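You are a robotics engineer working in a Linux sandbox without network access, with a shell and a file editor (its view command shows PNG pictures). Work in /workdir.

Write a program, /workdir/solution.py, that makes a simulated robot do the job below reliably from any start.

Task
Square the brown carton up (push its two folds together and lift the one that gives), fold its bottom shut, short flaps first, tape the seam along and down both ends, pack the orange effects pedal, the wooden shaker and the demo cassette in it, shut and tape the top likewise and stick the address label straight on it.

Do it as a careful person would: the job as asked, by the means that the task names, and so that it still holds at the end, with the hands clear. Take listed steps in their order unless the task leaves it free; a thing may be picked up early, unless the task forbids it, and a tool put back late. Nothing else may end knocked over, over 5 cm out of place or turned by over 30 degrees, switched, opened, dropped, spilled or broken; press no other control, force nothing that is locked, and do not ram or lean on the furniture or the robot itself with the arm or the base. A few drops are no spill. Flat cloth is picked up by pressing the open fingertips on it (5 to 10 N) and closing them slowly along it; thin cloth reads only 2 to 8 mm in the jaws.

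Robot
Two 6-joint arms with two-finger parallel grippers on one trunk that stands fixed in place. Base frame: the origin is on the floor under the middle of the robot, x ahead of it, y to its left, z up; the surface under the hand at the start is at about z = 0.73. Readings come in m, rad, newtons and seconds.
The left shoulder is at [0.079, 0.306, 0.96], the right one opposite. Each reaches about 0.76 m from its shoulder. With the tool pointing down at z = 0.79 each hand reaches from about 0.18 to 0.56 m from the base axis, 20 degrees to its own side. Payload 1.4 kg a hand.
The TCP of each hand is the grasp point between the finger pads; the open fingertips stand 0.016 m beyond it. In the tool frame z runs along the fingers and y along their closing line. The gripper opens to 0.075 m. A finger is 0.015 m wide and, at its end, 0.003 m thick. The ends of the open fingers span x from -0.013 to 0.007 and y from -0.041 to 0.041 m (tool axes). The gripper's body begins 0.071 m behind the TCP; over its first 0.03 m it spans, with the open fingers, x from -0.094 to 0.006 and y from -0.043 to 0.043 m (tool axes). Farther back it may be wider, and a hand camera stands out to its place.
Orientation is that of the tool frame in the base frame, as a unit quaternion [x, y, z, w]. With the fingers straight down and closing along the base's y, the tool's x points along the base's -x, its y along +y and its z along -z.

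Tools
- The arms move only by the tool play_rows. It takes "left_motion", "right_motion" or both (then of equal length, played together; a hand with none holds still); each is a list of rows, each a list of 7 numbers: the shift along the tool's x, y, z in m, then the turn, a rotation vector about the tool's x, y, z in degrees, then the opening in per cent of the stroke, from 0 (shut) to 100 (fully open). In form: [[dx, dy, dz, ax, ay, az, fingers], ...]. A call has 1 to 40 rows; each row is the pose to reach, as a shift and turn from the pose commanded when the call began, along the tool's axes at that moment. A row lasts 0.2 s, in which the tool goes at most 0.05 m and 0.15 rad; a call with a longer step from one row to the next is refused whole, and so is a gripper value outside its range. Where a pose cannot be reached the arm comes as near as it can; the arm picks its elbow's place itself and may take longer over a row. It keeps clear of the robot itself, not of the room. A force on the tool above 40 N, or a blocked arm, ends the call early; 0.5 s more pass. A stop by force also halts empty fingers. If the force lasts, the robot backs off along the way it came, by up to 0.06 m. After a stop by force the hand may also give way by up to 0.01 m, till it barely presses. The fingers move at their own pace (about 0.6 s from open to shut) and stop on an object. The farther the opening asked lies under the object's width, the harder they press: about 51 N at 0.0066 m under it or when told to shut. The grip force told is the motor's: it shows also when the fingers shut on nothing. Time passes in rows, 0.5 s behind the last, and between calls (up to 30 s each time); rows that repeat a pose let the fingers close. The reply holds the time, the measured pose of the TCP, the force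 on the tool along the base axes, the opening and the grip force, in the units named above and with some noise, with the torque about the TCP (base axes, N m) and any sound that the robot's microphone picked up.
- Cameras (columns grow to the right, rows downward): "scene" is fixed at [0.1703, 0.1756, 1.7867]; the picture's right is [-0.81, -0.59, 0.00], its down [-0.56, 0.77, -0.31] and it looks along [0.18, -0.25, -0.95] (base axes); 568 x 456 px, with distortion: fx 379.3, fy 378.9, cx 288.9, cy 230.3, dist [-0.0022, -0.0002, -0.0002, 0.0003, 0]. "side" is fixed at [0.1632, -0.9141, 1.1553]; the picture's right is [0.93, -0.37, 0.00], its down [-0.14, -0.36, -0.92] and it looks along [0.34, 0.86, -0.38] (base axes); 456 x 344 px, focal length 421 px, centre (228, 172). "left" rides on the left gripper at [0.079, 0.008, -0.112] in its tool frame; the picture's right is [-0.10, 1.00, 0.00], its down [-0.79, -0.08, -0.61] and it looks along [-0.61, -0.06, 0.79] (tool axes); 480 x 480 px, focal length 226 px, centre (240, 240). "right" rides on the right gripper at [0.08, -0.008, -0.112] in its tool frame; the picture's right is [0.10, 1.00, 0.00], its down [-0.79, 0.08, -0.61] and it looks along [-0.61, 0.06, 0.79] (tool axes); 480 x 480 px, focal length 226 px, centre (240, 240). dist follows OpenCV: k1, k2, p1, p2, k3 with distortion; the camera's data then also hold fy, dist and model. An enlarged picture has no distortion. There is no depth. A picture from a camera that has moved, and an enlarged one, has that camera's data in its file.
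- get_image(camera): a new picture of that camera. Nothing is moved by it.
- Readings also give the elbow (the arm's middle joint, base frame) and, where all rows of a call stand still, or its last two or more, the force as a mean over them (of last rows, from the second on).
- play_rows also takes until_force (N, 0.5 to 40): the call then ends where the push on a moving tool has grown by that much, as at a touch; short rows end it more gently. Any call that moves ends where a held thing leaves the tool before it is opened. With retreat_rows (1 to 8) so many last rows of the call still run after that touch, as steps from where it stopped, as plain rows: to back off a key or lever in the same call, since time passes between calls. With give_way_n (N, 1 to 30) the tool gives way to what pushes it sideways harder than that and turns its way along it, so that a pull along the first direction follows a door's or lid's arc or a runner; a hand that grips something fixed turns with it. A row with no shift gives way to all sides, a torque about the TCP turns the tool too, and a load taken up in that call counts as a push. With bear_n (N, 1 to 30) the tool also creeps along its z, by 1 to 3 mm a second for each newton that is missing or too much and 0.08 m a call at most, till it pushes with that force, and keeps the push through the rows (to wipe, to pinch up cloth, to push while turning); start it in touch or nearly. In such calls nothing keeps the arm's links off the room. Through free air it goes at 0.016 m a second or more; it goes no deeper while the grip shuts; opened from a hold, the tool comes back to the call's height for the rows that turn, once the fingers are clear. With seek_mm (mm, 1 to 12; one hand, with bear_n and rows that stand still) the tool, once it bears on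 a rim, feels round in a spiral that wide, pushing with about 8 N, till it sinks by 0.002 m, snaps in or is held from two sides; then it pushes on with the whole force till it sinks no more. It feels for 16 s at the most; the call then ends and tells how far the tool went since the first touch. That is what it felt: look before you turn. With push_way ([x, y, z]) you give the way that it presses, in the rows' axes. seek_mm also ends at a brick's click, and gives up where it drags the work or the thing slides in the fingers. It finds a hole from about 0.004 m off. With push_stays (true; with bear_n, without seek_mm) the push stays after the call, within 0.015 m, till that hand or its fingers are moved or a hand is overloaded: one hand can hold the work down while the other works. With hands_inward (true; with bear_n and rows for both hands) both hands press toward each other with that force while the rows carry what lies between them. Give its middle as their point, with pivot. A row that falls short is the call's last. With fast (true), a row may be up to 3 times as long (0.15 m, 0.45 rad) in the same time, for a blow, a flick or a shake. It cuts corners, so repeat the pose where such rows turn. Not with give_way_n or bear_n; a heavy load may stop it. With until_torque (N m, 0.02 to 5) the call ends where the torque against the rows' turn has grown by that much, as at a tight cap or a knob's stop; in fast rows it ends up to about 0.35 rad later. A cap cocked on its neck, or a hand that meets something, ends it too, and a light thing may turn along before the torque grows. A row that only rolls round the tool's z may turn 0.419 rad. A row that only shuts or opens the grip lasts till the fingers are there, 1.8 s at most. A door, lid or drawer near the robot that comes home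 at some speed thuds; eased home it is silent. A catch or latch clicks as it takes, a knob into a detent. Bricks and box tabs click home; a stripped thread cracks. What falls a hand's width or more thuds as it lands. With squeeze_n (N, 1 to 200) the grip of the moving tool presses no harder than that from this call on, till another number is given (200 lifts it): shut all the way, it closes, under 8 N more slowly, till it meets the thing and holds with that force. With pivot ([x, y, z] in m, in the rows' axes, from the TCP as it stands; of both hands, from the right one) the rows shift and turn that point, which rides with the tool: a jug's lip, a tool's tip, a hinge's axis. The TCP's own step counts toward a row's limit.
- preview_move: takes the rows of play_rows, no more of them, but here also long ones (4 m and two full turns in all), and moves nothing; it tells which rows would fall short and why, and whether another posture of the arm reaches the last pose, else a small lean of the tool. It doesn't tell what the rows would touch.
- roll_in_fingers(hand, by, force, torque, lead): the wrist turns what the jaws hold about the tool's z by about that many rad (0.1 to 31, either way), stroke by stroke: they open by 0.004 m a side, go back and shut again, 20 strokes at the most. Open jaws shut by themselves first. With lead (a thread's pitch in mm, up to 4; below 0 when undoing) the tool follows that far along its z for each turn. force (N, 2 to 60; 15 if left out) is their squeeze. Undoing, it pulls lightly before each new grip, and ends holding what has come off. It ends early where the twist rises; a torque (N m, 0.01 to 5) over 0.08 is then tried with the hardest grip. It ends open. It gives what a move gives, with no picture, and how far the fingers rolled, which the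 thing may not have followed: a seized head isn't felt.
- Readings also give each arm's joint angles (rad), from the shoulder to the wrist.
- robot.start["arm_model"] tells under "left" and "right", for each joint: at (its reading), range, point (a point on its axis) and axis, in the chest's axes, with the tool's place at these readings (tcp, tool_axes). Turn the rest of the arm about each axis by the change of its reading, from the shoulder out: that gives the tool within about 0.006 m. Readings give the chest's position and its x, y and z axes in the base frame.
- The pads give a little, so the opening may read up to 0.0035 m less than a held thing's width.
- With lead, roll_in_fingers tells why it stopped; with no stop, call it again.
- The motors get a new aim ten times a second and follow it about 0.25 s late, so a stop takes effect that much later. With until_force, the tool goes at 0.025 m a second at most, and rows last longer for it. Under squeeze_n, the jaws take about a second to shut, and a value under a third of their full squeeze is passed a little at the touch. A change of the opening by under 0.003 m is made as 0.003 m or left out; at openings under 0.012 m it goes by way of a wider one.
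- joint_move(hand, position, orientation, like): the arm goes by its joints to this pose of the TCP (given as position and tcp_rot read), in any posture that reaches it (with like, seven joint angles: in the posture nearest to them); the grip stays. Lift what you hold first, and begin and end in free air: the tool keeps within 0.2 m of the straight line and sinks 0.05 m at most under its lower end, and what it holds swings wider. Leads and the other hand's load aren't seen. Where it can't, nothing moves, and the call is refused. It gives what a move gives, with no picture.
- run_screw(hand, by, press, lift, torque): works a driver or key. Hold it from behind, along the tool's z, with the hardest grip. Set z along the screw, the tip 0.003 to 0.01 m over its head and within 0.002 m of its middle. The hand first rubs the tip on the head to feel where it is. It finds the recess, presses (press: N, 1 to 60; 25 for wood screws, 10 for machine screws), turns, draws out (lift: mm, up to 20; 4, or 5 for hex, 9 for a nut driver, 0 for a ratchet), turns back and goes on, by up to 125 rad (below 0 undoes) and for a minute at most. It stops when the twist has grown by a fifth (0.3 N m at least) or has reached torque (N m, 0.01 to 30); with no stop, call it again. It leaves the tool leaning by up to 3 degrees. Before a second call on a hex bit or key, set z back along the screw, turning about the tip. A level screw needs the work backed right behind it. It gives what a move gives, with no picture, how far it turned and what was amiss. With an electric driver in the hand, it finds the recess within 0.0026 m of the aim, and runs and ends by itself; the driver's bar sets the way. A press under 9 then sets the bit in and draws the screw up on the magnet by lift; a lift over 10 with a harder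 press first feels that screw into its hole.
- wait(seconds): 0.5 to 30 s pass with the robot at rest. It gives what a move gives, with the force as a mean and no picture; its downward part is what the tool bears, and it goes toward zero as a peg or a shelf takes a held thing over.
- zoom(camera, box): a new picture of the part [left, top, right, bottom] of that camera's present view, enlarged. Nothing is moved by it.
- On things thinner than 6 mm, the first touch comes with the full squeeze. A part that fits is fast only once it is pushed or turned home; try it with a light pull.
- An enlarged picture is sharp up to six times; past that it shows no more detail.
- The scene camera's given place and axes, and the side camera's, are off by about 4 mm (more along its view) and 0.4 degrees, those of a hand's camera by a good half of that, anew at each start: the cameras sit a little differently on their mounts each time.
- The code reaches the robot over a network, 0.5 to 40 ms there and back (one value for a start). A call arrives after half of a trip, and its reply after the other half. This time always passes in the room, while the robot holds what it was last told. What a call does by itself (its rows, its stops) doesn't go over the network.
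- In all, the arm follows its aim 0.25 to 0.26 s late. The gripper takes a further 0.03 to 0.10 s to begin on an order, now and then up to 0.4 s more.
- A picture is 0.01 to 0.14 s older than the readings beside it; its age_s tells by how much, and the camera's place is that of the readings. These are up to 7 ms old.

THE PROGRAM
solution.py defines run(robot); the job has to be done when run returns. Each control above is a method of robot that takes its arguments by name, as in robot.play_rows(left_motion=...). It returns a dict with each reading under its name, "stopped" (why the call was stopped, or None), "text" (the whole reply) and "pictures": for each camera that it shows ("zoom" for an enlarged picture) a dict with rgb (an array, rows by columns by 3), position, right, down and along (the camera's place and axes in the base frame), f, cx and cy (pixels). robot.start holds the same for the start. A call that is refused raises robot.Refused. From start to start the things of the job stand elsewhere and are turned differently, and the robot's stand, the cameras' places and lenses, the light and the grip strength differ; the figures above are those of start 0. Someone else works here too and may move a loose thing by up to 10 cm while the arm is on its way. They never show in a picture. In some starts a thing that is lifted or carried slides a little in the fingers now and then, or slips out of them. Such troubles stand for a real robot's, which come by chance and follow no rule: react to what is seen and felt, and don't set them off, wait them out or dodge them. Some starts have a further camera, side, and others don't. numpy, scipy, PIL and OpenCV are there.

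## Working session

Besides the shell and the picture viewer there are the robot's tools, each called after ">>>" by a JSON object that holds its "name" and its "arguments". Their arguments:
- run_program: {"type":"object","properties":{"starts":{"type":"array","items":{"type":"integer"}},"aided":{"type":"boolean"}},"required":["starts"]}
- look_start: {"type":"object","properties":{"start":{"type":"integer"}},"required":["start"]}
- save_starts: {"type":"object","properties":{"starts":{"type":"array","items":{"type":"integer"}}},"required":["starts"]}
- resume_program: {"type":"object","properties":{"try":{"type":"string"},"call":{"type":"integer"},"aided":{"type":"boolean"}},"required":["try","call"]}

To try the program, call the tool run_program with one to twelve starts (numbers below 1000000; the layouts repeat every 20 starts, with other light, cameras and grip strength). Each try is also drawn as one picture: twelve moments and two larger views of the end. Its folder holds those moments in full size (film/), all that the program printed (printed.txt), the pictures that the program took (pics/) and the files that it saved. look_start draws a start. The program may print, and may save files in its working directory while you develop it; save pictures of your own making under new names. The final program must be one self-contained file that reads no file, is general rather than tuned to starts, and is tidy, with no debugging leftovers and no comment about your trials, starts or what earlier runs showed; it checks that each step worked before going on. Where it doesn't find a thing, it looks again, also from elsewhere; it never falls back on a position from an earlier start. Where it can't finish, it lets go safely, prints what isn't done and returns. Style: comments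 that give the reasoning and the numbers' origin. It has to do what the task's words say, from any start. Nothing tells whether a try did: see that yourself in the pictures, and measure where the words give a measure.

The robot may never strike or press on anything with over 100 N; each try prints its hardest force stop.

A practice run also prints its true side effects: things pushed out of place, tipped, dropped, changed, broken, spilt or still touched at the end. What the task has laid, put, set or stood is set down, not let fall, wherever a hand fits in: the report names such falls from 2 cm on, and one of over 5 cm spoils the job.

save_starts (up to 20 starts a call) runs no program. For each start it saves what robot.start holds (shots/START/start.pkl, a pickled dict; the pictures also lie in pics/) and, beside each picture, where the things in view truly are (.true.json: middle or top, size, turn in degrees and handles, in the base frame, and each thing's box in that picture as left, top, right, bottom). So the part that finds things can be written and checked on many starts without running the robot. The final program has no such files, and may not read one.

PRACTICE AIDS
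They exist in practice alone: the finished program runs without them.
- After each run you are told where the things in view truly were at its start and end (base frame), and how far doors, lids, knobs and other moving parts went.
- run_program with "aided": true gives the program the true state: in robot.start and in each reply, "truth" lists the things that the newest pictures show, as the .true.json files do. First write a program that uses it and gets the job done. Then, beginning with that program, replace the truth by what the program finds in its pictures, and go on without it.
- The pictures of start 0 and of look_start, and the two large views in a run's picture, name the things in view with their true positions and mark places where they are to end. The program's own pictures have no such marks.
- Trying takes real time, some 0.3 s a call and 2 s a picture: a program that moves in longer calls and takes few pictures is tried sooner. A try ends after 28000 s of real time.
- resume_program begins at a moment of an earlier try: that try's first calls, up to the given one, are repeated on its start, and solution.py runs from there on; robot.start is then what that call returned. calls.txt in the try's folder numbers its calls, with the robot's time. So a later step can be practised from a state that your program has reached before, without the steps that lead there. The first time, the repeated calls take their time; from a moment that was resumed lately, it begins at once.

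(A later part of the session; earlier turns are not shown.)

```bash
cd /workdir; cat dev/a_base.py dev/b_body.py
```

```text
import time

import cv2
import numpy as np
from scipy import ndimage, optimize
from scipy.spatial.transform import Rotation

UP = np.array([0.0, 0.0, 1.0])
DEG = np.pi / 180
HANDS = ("left", "right")


class Failed(Exception):
    """A step did not work and could not be put right."""


def vec(*values):
    return np.array(values, float)


def dot(a, b):
    return np.sum(a * b, axis=-1)


def unit(v):
    v = np.asarray(v, float)
    return v / np.linalg.norm(v, axis=-1, keepdims=True)


def turn(axis, degrees):
    """Rotation matrices about an axis; `degrees` may be an array."""
    return Rotation.from_rotvec(unit(axis) * np.asarray(degrees, float)[..., None] * DEG).as_matrix()


def rotvec(matrix):
    return Rotation.from_matrix(matrix).as_rotvec()


def sin(degrees):
    return np.sin(np.asarray(degrees) * DEG)


def cos(degrees):
    return np.cos(np.asarray(degrees) * DEG)


def heading(degrees):
    return np.stack([cos(degrees), sin(degrees), 0 * cos(degrees)], -1)


def bearing(v):
    return np.arctan2(v[..., 1], v[..., 0]) / DEG


def wrap(degrees, period=360.0):
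    return (degrees + period / 2) % period - period / 2


class Pose:
    """A rigid frame, or a stack of them: origin p and axes R (as columns)."""

    def __init__(self, p=(0, 0, 0), R=None):
        self.p = np.array(p, float)
        self.R = np.eye(3) if R is None else np.array(R, float)

    @staticmethod
    def stack(poses):
        return Pose([pose.p for pose in poses], [pose.R for pose in poses])

    def __getitem__(self, index):
        return Pose(self.p[index], self.R[index])

    def __mul__(self, other):
        return Pose(self.p + (self.R @ other.p[..., None])[..., 0], self.R @ other.R)

    def __call__(self, *point):
        """Points given in this frame, in the parent frame."""
        points = np.asarray(point[0] if len(point) == 1 else point, float)
        origin = self.p[..., None, :] if self.p.ndim > 1 and points.ndim > 1 else self.p
        return points @ self.R.swapaxes(-1, -2) + origin

    def inv(self):
        back = self.R.swapaxes(-1, -2)
        return Pose(-(back @ self.p[..., None])[..., 0], back)

    def moved(self, shift):
        return Pose(self.p + shift, self.R)

    def turned(self, axis, degrees, about=None):
        about = self.p if about is None else about
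        R = turn(axis, degrees)
        return Pose(about + R @ (self.p - about), R @ self.R)

    def toward(self, other, share):
        part = Rotation.from_rotvec(share * rotvec(other.R @ self.R.T)).as_matrix()
        return Pose(self.p + share * (other.p - self.p), part @ self.R)

    def gap(self, other):
        """Distance (m) and angle (rad) to another pose."""
        return np.linalg.norm(other.p - self.p), np.linalg.norm(rotvec(other.R @ self.R.T))


def aim(along, camera_side):
    """Tool axes with the fingers along `along` and the camera (tool x) toward `camera_side`."""
    z = unit(along)
    x = unit(camera_side - z * dot(camera_side, z)[..., None])
    return np.stack([x, np.cross(z, x), z + 0 * x], -1)


class Kinematics:
    """One arm's geometry, read from robot.start["arm_model"], for its six real joints.

    The arm is a yaw joint, three pitch joints in one plane, a wrist yaw and a roll,
    so a pose can be solved in closed form. All methods but `pushing` take stacks too.
    """

    REAL = [0, 1, 3, 4, 5, 6]
    STIFFNESS = vec(80, 80, 80, 10, 10, 10)  # N m/rad: reported joint torque over joint lag

    def __init__(self, model, chest):
        self.zero = np.array(model["at"])[self.REAL]
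        self.low, self.high = np.array(model["range"])[self.REAL].T
        self.points = chest(np.array(model["point"])[self.REAL])
        self.axes = unit(np.array(model["axis"])[self.REAL] @ chest.R.T)
        self.tool = chest * Pose(model["tcp"], Rotation.from_matrix(np.array(model["tool_axes"]).T).as_matrix())
        base, shoulder, elbow, pitch, yaw, roll = self.points
        self.base = vec(base[0], base[1], shoulder[2])
        self.mirror = np.sign(self.axes[0, 2])
        self.offset = np.linalg.norm(shoulder - self.base)
        self.upper, self.fore = np.linalg.norm(elbow - shoulder), np.linalg.norm(pitch - elbow)
        outward = np.cross(self.axes[1], UP)
        self.crank = np.arctan2((pitch - elbow) @ outward, (pitch - elbow)[2]) - self.zero[1] - self.zero[2]
        wrist = roll + self.axes[5] * ((yaw - roll) @ self.axes[5])
        self.link = np.linalg.norm(wrist - pitch)
        self.wrist = self.tool.inv()(wrist)

    def chain(self, q):
        """The tool's pose, and a point on and the direction of each joint's axis."""
        angles = (np.asarray(q) - self.zero) / DEG
        frame = Pose(np.zeros(angles.shape[:-1] + (3,)), np.zeros(angles.shape[:-1] + (1, 1)) + np.eye(3))
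        points, axes = [], []
        for i, (point, axis) in enumerate(zip(self.points, self.axes)):
            points.append(frame(point))
            axes.append(frame.R @ axis)
            R = frame.R @ turn(axis, angles[..., i])
            frame = Pose(points[-1] - R @ point, R)
        return frame * self.tool, np.stack(points, -2), np.stack(axes, -2)

    def solve(self, goal):
        """Joint angles for a pose, and how far the nearest joint is from its stop (rad; below 0: out of reach)."""
        w = goal(self.wrist) - self.base
        radius = np.hypot(w[..., 0], w[..., 1])
        out, side = heading(bearing(w)), heading(bearing(w) + 90)
        x, z = goal.R[..., 0], goal.R[..., 2]
        pitch = np.arctan2(dot(z, out), z[..., 2]) % (2 * np.pi)
        r, h = radius - self.offset - self.link * np.sin(pitch), w[..., 2] - self.link * np.cos(pitch)
        reach = np.hypot(r, h)
        cosine = (reach ** 2 - self.upper ** 2 - self.fore ** 2) / (2 * self.upper * self.fore)
        bend = np.arccos(np.clip(cosine, -1, 1))
        shoulder = np.arctan2(r, h) - np.arctan2(self.fore * np.sin(bend), self.upper + self.fore * np.cos(bend))
        elbow = bend - self.crank
        normal = out * np.cos(pitch)[..., None] - UP * np.sin(pitch)[..., None]
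        q = np.stack([self.mirror * bearing(w) * DEG, shoulder, elbow, pitch - shoulder - elbow,
                      np.arccos(np.clip(self.mirror * dot(z, side), -1, 1)),
                      self.mirror * np.arctan2(dot(np.cross(normal, x), z), dot(normal, x))], -1)
        # A stretched elbow counts as a stop too: 0.3 rad of bend is 6 mm short of full reach.
        stretch = np.where(cosine < 1, bend - 0.3, -0.3 - 5 * (reach - self.upper - self.fore))
        return q, np.minimum(np.minimum(q - self.low, self.high - q).min(-1), stretch)

    def pushing(self, pose, *loads):
        """The command that leaves the soft joints at `pose` while they exert each (force, point) of `loads`."""
        q = self.solve(pose)[0]
        reached, points, axes = self.chain(q)
        torque = sum(np.cross(axes, at - points) @ force for force, at in loads)
        return self.chain(q + torque / self.STIFFNESS)[0] * reached.inv() * pose
import re
from a_base import *


class View:
    """A picture with its camera: maps between pixels and the base frame."""

    def __init__(self, data):
        self.rgb = np.ascontiguousarray(data["rgb"])
        axes = np.column_stack([data["right"], data["down"], data["along"]])
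        self.pose = Pose(data["position"], Rotation.from_matrix(axes).as_matrix())
        self.f = vec(data["f"], data.get("fy", data["f"]))
        self.c = vec(data["cx"], data["cy"])
        self.dist = np.array(data.get("dist", np.zeros(5)), float)

    def pixel(self, points):
        d = self.pose.inv()(points)
        xy = d[..., :2] / np.maximum(d[..., 2:], 1e-3)
        if self.dist.any():
            k1, k2, p1, p2, k3 = self.dist
            x, y = xy[..., 0], xy[..., 1]
            r2 = np.minimum(x * x + y * y, 1.5)
            radial = 1 + r2 * (k1 + r2 * (k2 + r2 * k3))
            xy = np.stack([x * radial + 2 * p1 * x * y + p2 * (r2 + 2 * x * x),
                           y * radial + p1 * (r2 + 2 * y * y) + 2 * p2 * x * y], -1)
        return xy * self.f + self.c - 0.5

    def ray(self, pixels):
        xy = (np.asarray(pixels, float) + 0.5 - self.c) / self.f
        if self.dist.any():
            xy = cv2.undistortPoints(xy.reshape(-1, 1, 2), np.eye(3), self.dist).reshape(xy.shape)
        return np.concatenate([xy, np.ones_like(xy[..., :1])], -1) @ self.pose.R.T

    def hit(self, pixels, z):
        """Where the pixels' rays meet the level z."""
        d = self.ray(pixels)
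        return self.pose.p + d * ((z - self.pose.p[2]) / d[..., 2:])


class Body:
    """The robot's controls in absolute poses. Keeps track of the commanded pose of each hand."""

    def __init__(self, robot):
        self.robot = robot
        self.state = dict(robot.start)
        self.pictures = {name: View(data) for name, data in robot.start["pictures"].items()}
        chest = Pose(self.state["chest position"], np.array(self.state["chest axes"]).T)
        self.arm = {h: Kinematics(robot.start["arm_model"][h], chest) for h in HANDS}
        self.cmd = {h: self.pose(h) for h in HANDS}
        self.grip = {h: 100.0 for h in HANDS}

    def call(self, name, **arguments):
        reply = getattr(self.robot, name)(**arguments)
        self.state.update(reply)
        return reply

    def pose(self, hand):
        return Pose(self.state[hand + "_position"], Rotation.from_quat(self.state[hand + "_tcp_rot"]).as_matrix())

    def joints(self, hand):
        return np.array(self.state[hand + "_joint angles"])[Kinematics.REAL]

    def force(self, hand):
        return np.array(self.state[hand + "_force"])

    def width(self, hand):
        return self.state[hand + "_grip_width"]

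    def picture(self, camera):
        return View(self.call("get_image", camera=camera)["pictures"][camera])

    def zoom(self, camera, box):
        return View(self.call("zoom", camera=camera, box=[float(b) for b in box])["pictures"]["zoom"])

    def wait(self, seconds=0.5):
        self.call("wait", seconds=seconds)

    def jump(self, hand, pose, like=None):
        """Go by the joints. This also sets the commanded pose to a known value."""
        extra = {} if like is None else {"like": np.insert(like, 2, 0.0).tolist()}
        self.call("joint_move", hand=hand, position=pose.p.tolist(),
                  orientation=Rotation.from_matrix(pose.R).as_quat().tolist(), **extra)
        self.cmd[hand] = pose

    def move(self, paths, speed=0.15, spin=35.0, hold=0, **options):
        """Lead the hands through their lists of poses (m/s, degrees/s); both keep in step.

        A number in a list is a new opening in per cent. Returns why the move was stopped, or None.
        """
        paths = {h: list(p) if isinstance(p, (list, tuple)) else [p] for h, p in paths.items()}
        now = {h: (self.cmd[h], self.grip[h]) for h in paths}
        rows = []
        for k in range(max(len(p) for p in paths.values())):
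            goal, count = dict(now), 1
            for h, path in paths.items():
                if k < len(path) and isinstance(path[k], Pose):
                    goal[h] = (path[k], now[h][1])
                    far, angle = now[h][0].gap(path[k])
                    # A row lasts 0.2 s and may go 0.05 m and 0.15 rad.
                    count = max(count, int(np.ceil(max(far / min(0.2 * speed, 0.048),
                                                       angle / min(0.2 * spin * DEG, 0.145)) - 1e-6)))
                elif k < len(path):
                    goal[h] = (now[h][0], float(path[k]))
            rows += [{h: (now[h][0].toward(goal[h][0], i / count), goal[h][1]) for h in paths}
                     for i in range(1, count + 1)]
            now = goal
        rows += [now] * hold
        for first in range(0, len(rows), 40):
            stopped = self.play(rows[first:first + 40], options)
            if stopped:
                return stopped
        return None

    def play(self, rows, options):
        motions = {}
        for h in rows[0]:
            back = self.cmd[h].inv()
            steps = [(back * row[h][0], row[h][1]) for row in rows]
            motions[h + "_motion"] = [[*s.p.tolist(), *(rotvec(s.R) / DEG).tolist(), g] for s, g in steps]
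        reply = self.call("play_rows", **motions, **options)
        stopped = reply["stopped"]
        found = re.search(r"row (\d+)", stopped or "")
        k = min(int(found.group(1)), len(rows)) - 1 if found else len(rows) - 1
        for h in rows[0]:
            start, (end, self.grip[h]) = rows[k - 1][h][0] if k else self.cmd[h], rows[k][h]
            if stopped and "now the measured one" in reply["text"]:
                end = self.pose(h)
            elif stopped:
                # The command is left on the stopped row's line, as far along as the tool got.
                line = end.p - start.p
                share = (self.pose(h).p - start.p) @ line / max(line @ line, 1e-8)
                end = start.toward(end, float(np.clip(share, -3, 1)))
            self.cmd[h] = end
        return stopped
```

```bash
cd /workdir; cat dev/c_space.py dev/dbg.py dev/stage.py dev/off.py
```

```text
from b_body import *

TIP = 0.016  # the fingertips stand this far beyond the TCP


def tipped(point, R):
    """The TCP pose that puts the fingertips' end at `point`."""
    return Pose(point - TIP * R[..., 2], R)


def by_tip(point, along, camera_side):
    return tipped(point, aim(along, camera_side))


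def hand_balls(opening):
    """The gripper as balls (x, y, z, radius) in the tool frame, for an opening in m. The fingertips come first."""
    balls = []
    # A finger is a wedge: flat on the camera's side, widening toward -x, thickening outward.
    for back, width, thick in ((0.003, 0.010, 0.003), (0.012, 0.020, 0.005), (0.024, 0.031, 0.007),
                               (0.038, 0.043, 0.013), (0.052, 0.056, 0.020), (0.066, 0.078, 0.026),
                               (0.082, 0.102, 0.030)):
        r = thick / 2
        balls += [(x, side * (opening / 2 + r), TIP - back, r) for side in (-1, 1)
                  for x in np.linspace(0.007 - r, 0.007 - width + r, 2 if back < 0.02 else 4)]
    balls += [(x, y, -0.088, 0.014) for x in (-0.007, -0.032, -0.057, -0.082) for y in (-0.03, 0.03)]
    balls += [(x, 0, -0.088, 0.014) for x in (-0.007, -0.044, -0.082)]
    balls += [(-0.08, 0, -0.11, 0.016)] + [(-0.044, 0, z, 0.031) for z in (-0.115, -0.14, -0.166)]
    balls += [(x, 0, -0.127, 0.010) for x in (0.0, 0.02, 0.04, 0.06)] + [(0.085, 0, -0.126, 0.022)]
    return np.array(balls)


def sized(points, radii):
    return np.concatenate([points, np.broadcast_to(np.asarray(radii, float)[..., None], points.shape[:-1] + (1,))], -1)


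def placed(balls, pose):
    return sized(pose(balls[:, :3]), balls[:, 3])


def arm_balls(arm, q, carried):
    """Balls in the base frame: first those `carried` in the tool frame, then the arm's links."""
    pose, points, _ = arm.chain(q)
    shoulder, elbow, pitch, yaw = (points[..., i, :] for i in (1, 2, 3, 4))
    wrist = pose(arm.wrist)
    motor = unit(yaw - wrist)  # the wrist yaw motor sits beside the hand, on its axis
    links = [(elbow + (pitch - elbow) * s, 0.045 - 0.008 * s) for s in np.linspace(0, 1, 7)]
    links += [(shoulder + (elbow - shoulder) * s, 0.04) for s in (0.5, 0.75)]
    links += [(wrist + motor * 0.055, 0.036), ((wrist + pitch) / 2 + motor * 0.045, 0.034)]
    links = sized(np.stack([p for p, _ in links], -2), [r for _, r in links])
    return np.concatenate([placed(carried, pose), links], -2)


class Block:
    """A box that stands for a thing the arms must keep off."""

    def __init__(self, name, frame, size):
        self.name, self.frame, self.half = name, frame, np.array(size, float) / 2

    def distance(self, points):
        d = np.abs((points - self.frame.p) @ self.frame.R) - self.half
        outside = np.maximum(d, 0)
        return np.sqrt(dot(outside, outside)) + np.minimum(d.max(-1), 0)

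    def balls(self, radius):
        """The box's shell as balls of this radius, in the parent frame."""
        inner = np.maximum(self.half - 0.8 * radius, 0)
        axes = [np.linspace(-h, h, int(np.ceil(h / radius * 1.2)) + 1) for h in inner]
        grid = np.stack(np.meshgrid(*axes), -1).reshape(-1, 3)
        return sized(self.frame(grid[(np.abs(grid) >= inner - 1e-9).any(-1)]), radius)


class Cloud:
    """Balls as an obstacle: the other arm and what it holds."""

    def __init__(self, name, balls):
        self.name, self.balls = name, balls

    def distance(self, points):
        centres = self.balls[:, :3]
        squares = dot(points, points)[..., None] - 2 * points @ centres.T + dot(centres, centres)
        return (np.sqrt(np.maximum(squares, 0)) - self.balls[:, 3]).min(-1)


def gaps(balls, obstacles):
    """Each ball's gap to the nearest obstacle, up to 0.1 m."""
    least = np.full(balls.shape[:-1], 0.1)
    flat = balls.reshape(-1, 4)
    low, high = flat[:, :3].min(0), flat[:, :3].max(0)
    for thing in obstacles:
        if thing.distance((low + high) / 2) < np.linalg.norm(high - low) / 2 + 0.1:
            least = np.minimum(least, thing.distance(balls[..., :3]) - balls[..., 3])
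    return least


def clearance(balls, obstacles):
    return gaps(balls, obstacles).min(-1)


def orientations(most=70, step=10, rolls=24):
    """A grid of tool axes that lean up to `most` degrees from straight down."""
    leans = [turn(heading(azimuth), lean) for lean in np.arange(0, most + 1, step)
             for azimuth in np.linspace(0, 360, max(1, round(360 * sin(lean) / step)), endpoint=False)]
    upright = aim(-UP, heading(np.arange(rolls) * 360 / rolls))
    return (np.array(leans)[:, None] @ upright).reshape(-1, 3, 3)


def smoothest(options, weight=0.25):
    """One of the (poses, scores) for each station, such that the worst score is high and the turns are small."""
    cost, back = None, []
    for k, (poses, scores) in enumerate(options):
        own = np.exp(-4 * scores)
        if k:
            before = options[k - 1][0].R.reshape(-1, 9)
            angle = np.arccos(np.clip((poses.R.reshape(-1, 9) @ before.T - 1) / 2, -1, 1))
            total = cost + weight * angle ** 2 * (1 + (angle / 0.6) ** 4)
            back.append(total.argmin(1))
            own = own + total.min(1)
        cost = own
    chosen = [int(cost.argmin())]
    for table in reversed(back):
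        chosen.insert(0, int(table[chosen[0]]))
    return [o[0][i] for o, i in zip(options, chosen)], min(o[1][i] for o, i in zip(options, chosen))


def find_way(start, goal, free, low, high, rng):
    """A list of joint angles from start to goal with `free` straight moves between them (two growing trees)."""
    if free(start, goal):
        return [start, goal]
    trees = [([start], [None]), ([goal], [None])]
    for k in range(600):
        (nodes, parents), (others, _) = trees[k % 2], trees[1 - k % 2]
        middle = start + (goal - start) * rng.random()
        target = np.clip(middle + rng.normal(size=6) * vec(0.6, 0.6, 0.6, 0.6, 0.5, 0.6) * (0.5 + k / 200), low, high)
        near = int(np.linalg.norm(np.array(nodes) - target, axis=1).argmin())
        step = target - nodes[near]
        new = nodes[near] + step * min(1, 0.6 / np.linalg.norm(step))
        if not free(nodes[near], new):
            continue
        nodes.append(new)
        parents.append(near)
        meet = int(np.linalg.norm(np.array(others) - new, axis=1).argmin())
        if free(new, others[meet]):
            halves = []
            for (points, links), i in zip(trees, (len(nodes) - 1, meet)[::1 - 2 * (k % 2)]):
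                halves.append([])
                while i is not None:
                    halves[-1].append(points[i])
                    i = links[i]
            way = halves[0][::-1] + halves[1]
            short = [way[0]]
            while len(way) > 1:
                way = way[next(i for i in range(len(way) - 1, 0, -1) if i == 1 or free(way[0], way[i])):]
                short.append(way[0])
            return short
    return None


class Mover(Body):
    """A body that knows what stands around it and plans its moves."""

    def __init__(self, robot):
        super().__init__(robot)
        self.load = {h: np.zeros((0, 4)) for h in HANDS}  # what each hand holds, as balls in the tool frame
        self.rng = np.random.default_rng(0)
        x, z = self.arm["left"].base[[0, 2]]
        # The plate that carries the arms, the mast between them and the arms' pedestals.
        self.trunk = [Block("plate", Pose((x - 0.045, 0, z - 0.07)), (0.23, 0.76, 0.03)),
                      Block("mast", Pose((x - 0.09, 0, z + 0.4)), (0.12, 0.12, 0.9))]
        self.trunk += [Block("pedestal", Pose(self.arm[h].base - 0.02 * UP), (0.08, 0.08, 0.12)) for h in HANDS]

    def carried(self, hand, opening=None):
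        opening = self.grip[hand] * 0.00075 if opening is None else opening
        return np.vstack([hand_balls(opening), self.load[hand]])

    def other(self, hand, pose=None):
        """The other arm as an obstacle, where it is or at `pose`."""
        h = HANDS[hand == "left"]
        q = self.joints(h) if pose is None else self.arm[h].solve(pose)[0]
        return Cloud(h + " arm", arm_balls(self.arm[h], q, self.carried(h))[20:])

    def ease(self, hand, poses, far, near=(), opening=None):
        """How well poses suit the arm: 1 with 0.35 rad to every joint's stop and 3 cm of room, 0 at the limit.

        What the fingers work on is `near`: to that, the gap need only grow with the distance from their tips.
        """
        q, margin = self.arm[hand].solve(poses)
        balls = arm_balls(self.arm[hand], q, self.carried(hand, opening))
        room = clearance(balls, list(far) + self.trunk) / 0.03
        back = np.linalg.norm(balls[..., 8:, :3] - poses(0, 0, TIP)[..., None, :], axis=-1)
        close = (gaps(balls[..., 8:, :], near) / np.minimum(0.3 * back, 0.025)).min(-1)
        return np.minimum(np.minimum(room, close), margin / 0.35)

    def options(self, hand, poses, far, near=(), opening=None, liking=0.0):
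        """The reachable ones of these poses and their scores, for `smoothest`."""
        reach = self.arm[hand].solve(poses)[1]
        keep = reach >= min(0.05, np.sort(reach)[-min(8, len(reach))])
        return poses[keep], np.minimum(self.ease(hand, poses[keep], far, near, opening), 1.2) + (liking + 0 * reach)[keep]

    def travel(self, hand, goal, obstacles, speed=0.24):
        """Take a hand to a pose through free air, 3 cm clear of everything where its ends allow that."""
        arm, carried = self.arm[hand], self.carried(hand, max(self.width(hand), self.grip[hand] * 0.00075))
        obstacles = list(obstacles) + self.trunk + [self.other(hand)]
        (start, _), (end, margin) = arm.solve(self.cmd[hand]), arm.solve(goal)
        if margin < -0.02:
            raise Failed(f"the {hand} arm does not reach its goal")
        ends = np.array([start, end])
        tight = clearance(arm_balls(arm, ends, carried), obstacles)

        def between(a, b, step):
            return np.linspace(a, b, int(np.abs(b - a).max() / step) + 2)

        for wanted in (0.03, 0.015):
            def free(a, b):
                q = between(a, b, 0.05)
                away = np.abs(q[:, None] - ends).max(-1)
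                need = np.minimum((tight - 0.003 + 0.06 * away).min(-1), wanted)
                return (clearance(arm_balls(arm, q, carried), obstacles) >= need).all()

            way = find_way(start, end, free, arm.low + 0.05, arm.high - 0.05, self.rng)
            if way:
                break
        else:
            raise Failed(f"no free way for the {hand} arm")
        fine = arm.chain(np.vstack([between(a, b, 0.01)[1:] for a, b in zip(way, way[1:])]))[0]
        poses = [self.cmd[hand]]
        for k in range(1, len(fine.p)):
            far, angle = poses[-1].gap(fine[k])
            if far > 0.2 * speed or angle > 0.14:
                poses.append(fine[k - 1])
        if self.move({hand: poses[1:] + [goal]}, speed=0.25, spin=42):
            raise Failed(f"the {hand} arm met something on its way")
import pickle, os, json
from b_body import *
from PIL import Image
np.set_printoptions(precision=4,suppress=True,linewidth=200)
_log=None
def log(*a):
    global _log
    if _log is None: _log=open('log.txt','a')
    print(*a,file=_log); _log.flush()
def save(name,rgb): Image.fromarray(np.ascontiguousarray(rgb)).save(name if name.endswith('.png') else name+'.png')
def st(b,h,tag=''):
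    P=b.pose(h); e=P.p-b.cmd[h].p
    log(f"[{b.robot._n} t={b.state['t']:.0f}] {tag} {h}: p",np.round(P.p,4),'lag',np.round(e*1000,1),'rot',np.round(rotvec(P.R@b.cmd[h].R.T)/DEG,1),'F',b.force(h),'w',b.width(h),'q',np.round(b.joints(h),2), b.state.get('stopped') or '')
def look(b,cam,X,s):
    v=b.pictures[cam]; u=v.pixel(X); h=s*v.f[0]/v.pose.inv()(X)[2]
    H,W=v.rgb.shape[:2]
    try: return b.zoom(cam,np.clip([u[0]-h,u[1]-h,u[0]+h,u[1]+h],0,[W,H,W,H]))
    except b.robot.Refused as e: log('zoom refused',e)
def handlook(b,cam,X,s):
    b.pictures[cam]=View(dict(rgb=np.zeros((480,480,3),np.uint8),position=(0,0,0),right=(1,0,0),down=(0,1,0),along=(0,0,1),f=226,cx=240,cy=240))
    sg=1 if cam=='left' else -1
    Rm=Rotation.from_matrix(np.column_stack([[-0.1*sg,1,0],[-0.79,-0.08*sg,-0.61],[-0.61,-0.06*sg,0.79]])).as_matrix()
    b.pictures[cam].pose=b.pose(cam)*Pose([0.08,0.008*sg,-0.112],Rm)
    return look(b,cam,X,s)
def truth(b,word):
    return [t for t in b.state.get('truth') or [] if word in t['name']]
def angles(b,tag=''):
    log(tag,' '.join(f"{t['name'].replace('brown carton ','').replace(' flap','')}={t['now']:.0f}" for t in b.state.get('truth') or [] if 'now' in t))
from c_space import *
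import glob as _g
def things(n):
    T={}
    for f in _g.glob(f'/workdir/shots/{n%20}/pics/*.true.json'):
        for t in json.load(open(f))['things']: T[t['name']]=t
    return T
def blocks_of(n,gun=None):
    T=things(n); B=[]
    for k,t in T.items():
        if 'size' in t and 'centre' in t and 'carton' not in k and 'label' not in k and 'gun' not in k:
            B.append(Block(k,Pose(t['centre'],turn(UP,t['yaw'])),t['size']))
    t=T['address label']; F=Pose(t['centre'],turn(UP,t['yaw']))
    B.append(Block('feeder',Pose(F(0,0.026,-0.038),F.R),(0.12,0.118,0.075))); B.append(Block('label',F,(0.076,0.114,0.004)))
    B.append(Block('plate',Pose((0.015,0,0.89)),(0.23,0.76,0.03)))
    if gun is not None:
        B+= [Block('roll',Pose(gun(0.036,0.009,0),gun.R),(0.108,0.108,0.058)),Block('handle',Pose(gun(-0.088,-0.017,0),gun.R),(0.13,0.024,0.032)),Block('head',Pose(gun(0.125,-0.035,0),gun.R),(0.06,0.06,0.058))]
    return B
def check(b,h,P,B,opening=0,tag=''):
    q,m=b.arm[h].solve(P); s=arm_balls(b.arm[h],q,b.carried(h,opening))
    c=[(clearance(s,[k]),k.name) for k in B]
    low=(s[8:,2]-s[8:,3]); 
    return f'{tag} {h} margin {m:.2f} q {np.round(q,2)} clear {min(c)[0]*1000:.0f} {min(c)[1]}'
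_call=Body.call
_rec=[]
def _spy(self,name,**a):
    r=_call(self,name,**a)
    if r.get('stopped'): log(f"  !! call {self.robot._n}:",r['stopped'][:110])
    if 'sound' in r.get('text','') or 'microphone' in r.get('text',''): log('  !! heard:',[l for l in r['text'].split('\n') if 'sound' in l or 'microphone' in l])
    return r
Body.call=_spy
def rec(b,h):
    _rec.append((h,b.cmd[h],b.pose(h),b.joints(h),b.force(h),np.array(b.state[h+'_ft_torque']))); pickle.dump(_rec,open('rec.pkl','wb'))
def rate(b,h,P,B,opening=0):
    q,m=b.arm[h].solve(P); s=arm_balls(b.arm[h],q,hand_balls(opening))
    return m,clearance(s,B)
def land(b,h,f,z0=0.0,deep=0.012):
    """f(z) -> pose; returns the read height at which the tip rests"""
    z=z0-deep
    for k in range(4):
        b.move({h:f(z)},speed=0.06)
        if b.force(h)[2]>3: break
        z-=0.008
    return z+(b.pose(h)(0,0,TIP)-f(z)(0,0,TIP))[2]
def carton(b,tag='',X=None,cam='scene',s=0.22):
    if X is not None: look(b,cam,X,s)
    T=b.state.get('truth') or []
    c=[t for t in T if t['name']=='brown carton']
    sh=lambda n:''.join(w[0] for w in n.split()[2:])
    A={sh(t['name']):t['now'] for t in T if 'now' in t and 'carton' in t['name']}
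    th=A.get('lw',A.get('rw',180-A.get('bw',999)))
    log(f'[{b.robot._n}]',tag,f'th={th:.0f}',' '.join(f"{k}={A[k]:.0f}" for k in sorted(A,key=lambda k:k[::-1]) if k[-1]=='f' and abs(A[k])>1.5),*[f"{t['centre']} {t['yaw']:.0f} {t['tilt']}" for t in c],'F',b.force('left'),b.force('right'))
def push(b,h,P,F): return b.arm[h].pushing(P,(np.asarray(F,float),P(0,0,TIP)))
def pick(b,h,points,alongs,B,sides=None,opening=0):
    best=None
    for al in alongs:
        for sd in (sides if sides is not None else [heading(a) for a in range(0,360,15)]):
            r=np.array([rate(b,h,by_tip(p,al,sd),B,opening) for p in points]).min(0)
            s=min(r[0]/0.4,r[1]/0.04)+0.1*r[0]
            if best is None or s>best[0]: best=(s,al,sd,r)
    log('pick',h,np.round(unit(best[1]),2),round(bearing(best[2])),np.round(best[3],3))
    if best[3][0]<0.02: raise Failed('no pose')
    return lambda p: by_tip(p,best[1],best[2])

def resumed(robot,n):
    """Body for a resumed run: the start data come from the saved start."""
    S=pickle.load(open(f'/workdir/shots/{n%20}/start.pkl','rb')) if 'arm_model' not in robot.start else None
    if S is not None:
        d=dict(S); d.update({k:v for k,v in robot.start.items() if k!='pictures'}); robot.start=d
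    return Body(robot)
from dbg import *
import types, glob as _glob
MAKE=[Mover]
def which(robot):
    for n in range(20):
        S=pickle.load(open(f'/workdir/shots/{n}/start.pkl','rb'))
        if np.abs(np.array(S['left_position'])-robot.start['left_position']).max()<0.002 and np.abs(np.array(S['right_position'])-robot.start['right_position']).max()<0.002: return n
def key(state): return '%.2f_%.4f_%.4f'%(state['t'],sum(state['left_position']),sum(state['right_position']))
def stages(robot,steps):
    if robot.start['t']>0:
        num=lambda k: np.array([float(x) for x in k.split('_')])
        far=lambda f: np.abs((num(os.path.basename(f)[:-4])-num(key(robot.start)))*(1,300,300)).sum()
        f=min(_glob.glob('/workdir/ck/*.pkl'),key=far); log('resume',f,key(robot.start))
        o,S,done,off=pickle.load(open(f,'rb'))
        b=MAKE[0](types.SimpleNamespace(start=pickle.load(open(f'/workdir/shots/{S.n}/start.pkl','rb')))); b.__dict__.update(o.__dict__); b.robot=robot
    else:
        b=MAKE[0](robot); S=types.SimpleNamespace(n=which(robot)); done=None; off=0
    names=[s.__name__ for s in steps]
    for s in steps[names.index(done)+1 if done else 0:]:
        try: s(b,S)
        except Exception:
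            import traceback; log(traceback.format_exc()[-700:]); return
        b.wait(0.5); n=off+robot._n-1; b.robot=None
        pickle.dump((b,S,s.__name__,n),open(f'/workdir/ck/{key(b.state)}.pkl','wb')); b.robot=robot
        log(f'MARK {s.__name__} call {n} t={b.state["t"]:.0f}')
import sys; sys.path.insert(0,'/workdir/dev')
from dbg import *
import glob
def load(path):
    d=json.load(open(path[:-4]+'.json')); d['rgb']=np.array(Image.open(path).convert('RGB')); return View(d)
def ortho(v,F,xr,yr,res=0.0005,grid=0.01):
    xs=np.arange(xr[0],xr[1],res); ys=np.arange(yr[1],yr[0],-res)
    X,Y=np.meshgrid(xs,ys); P=F(np.stack([X,Y,0*X],-1)); u=v.pixel(P).astype(np.float32)
    im=cv2.remap(v.rgb,u[...,0],u[...,1],cv2.INTER_CUBIC)
    if grid:
        o=im.copy()
        for x in np.arange(np.ceil(xr[0]/grid),xr[1]/grid):
            c=int(round((x*grid-xr[0])/res)); cv2.line(o,(c,0),(c,len(ys)),(255,255,0) if x%5==0 else (255,255,255),1)
            if x%5==0: cv2.putText(im,f'{x*grid*1000:.0f}',(c+2,12),0,0.4,(255,255,0));cv2.putText(o,f'{x*grid*1000:.0f}',(c+2,12),0,0.4,(255,255,0))
        for y in np.arange(np.ceil(yr[0]/grid),yr[1]/grid):
            c=int(round((yr[1]-y*grid)/res)); cv2.line(o,(0,c),(len(xs),c),(255,255,0) if y%5==0 else (255,255,255),1)
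            if y%5==0: cv2.putText(im,f'{y*grid*1000:.0f}',(2,c-2),0,0.4,(255,255,0));cv2.putText(o,f'{y*grid*1000:.0f}',(2,c-2),0,0.4,(255,255,0))
        im=cv2.addWeighted(im,0.8,o,0.2,0)
    return im
class Fake:
    def __init__(s,n): s.start=pickle.load(open(f'/workdir/shots/{n}/start.pkl','rb'))
def things(n):
    T={}
    for f in glob.glob(f'/workdir/shots/{n}/pics/*.true.json'):
        for t in json.load(open(f))['things']: T[t['name']]=t
    return T
```

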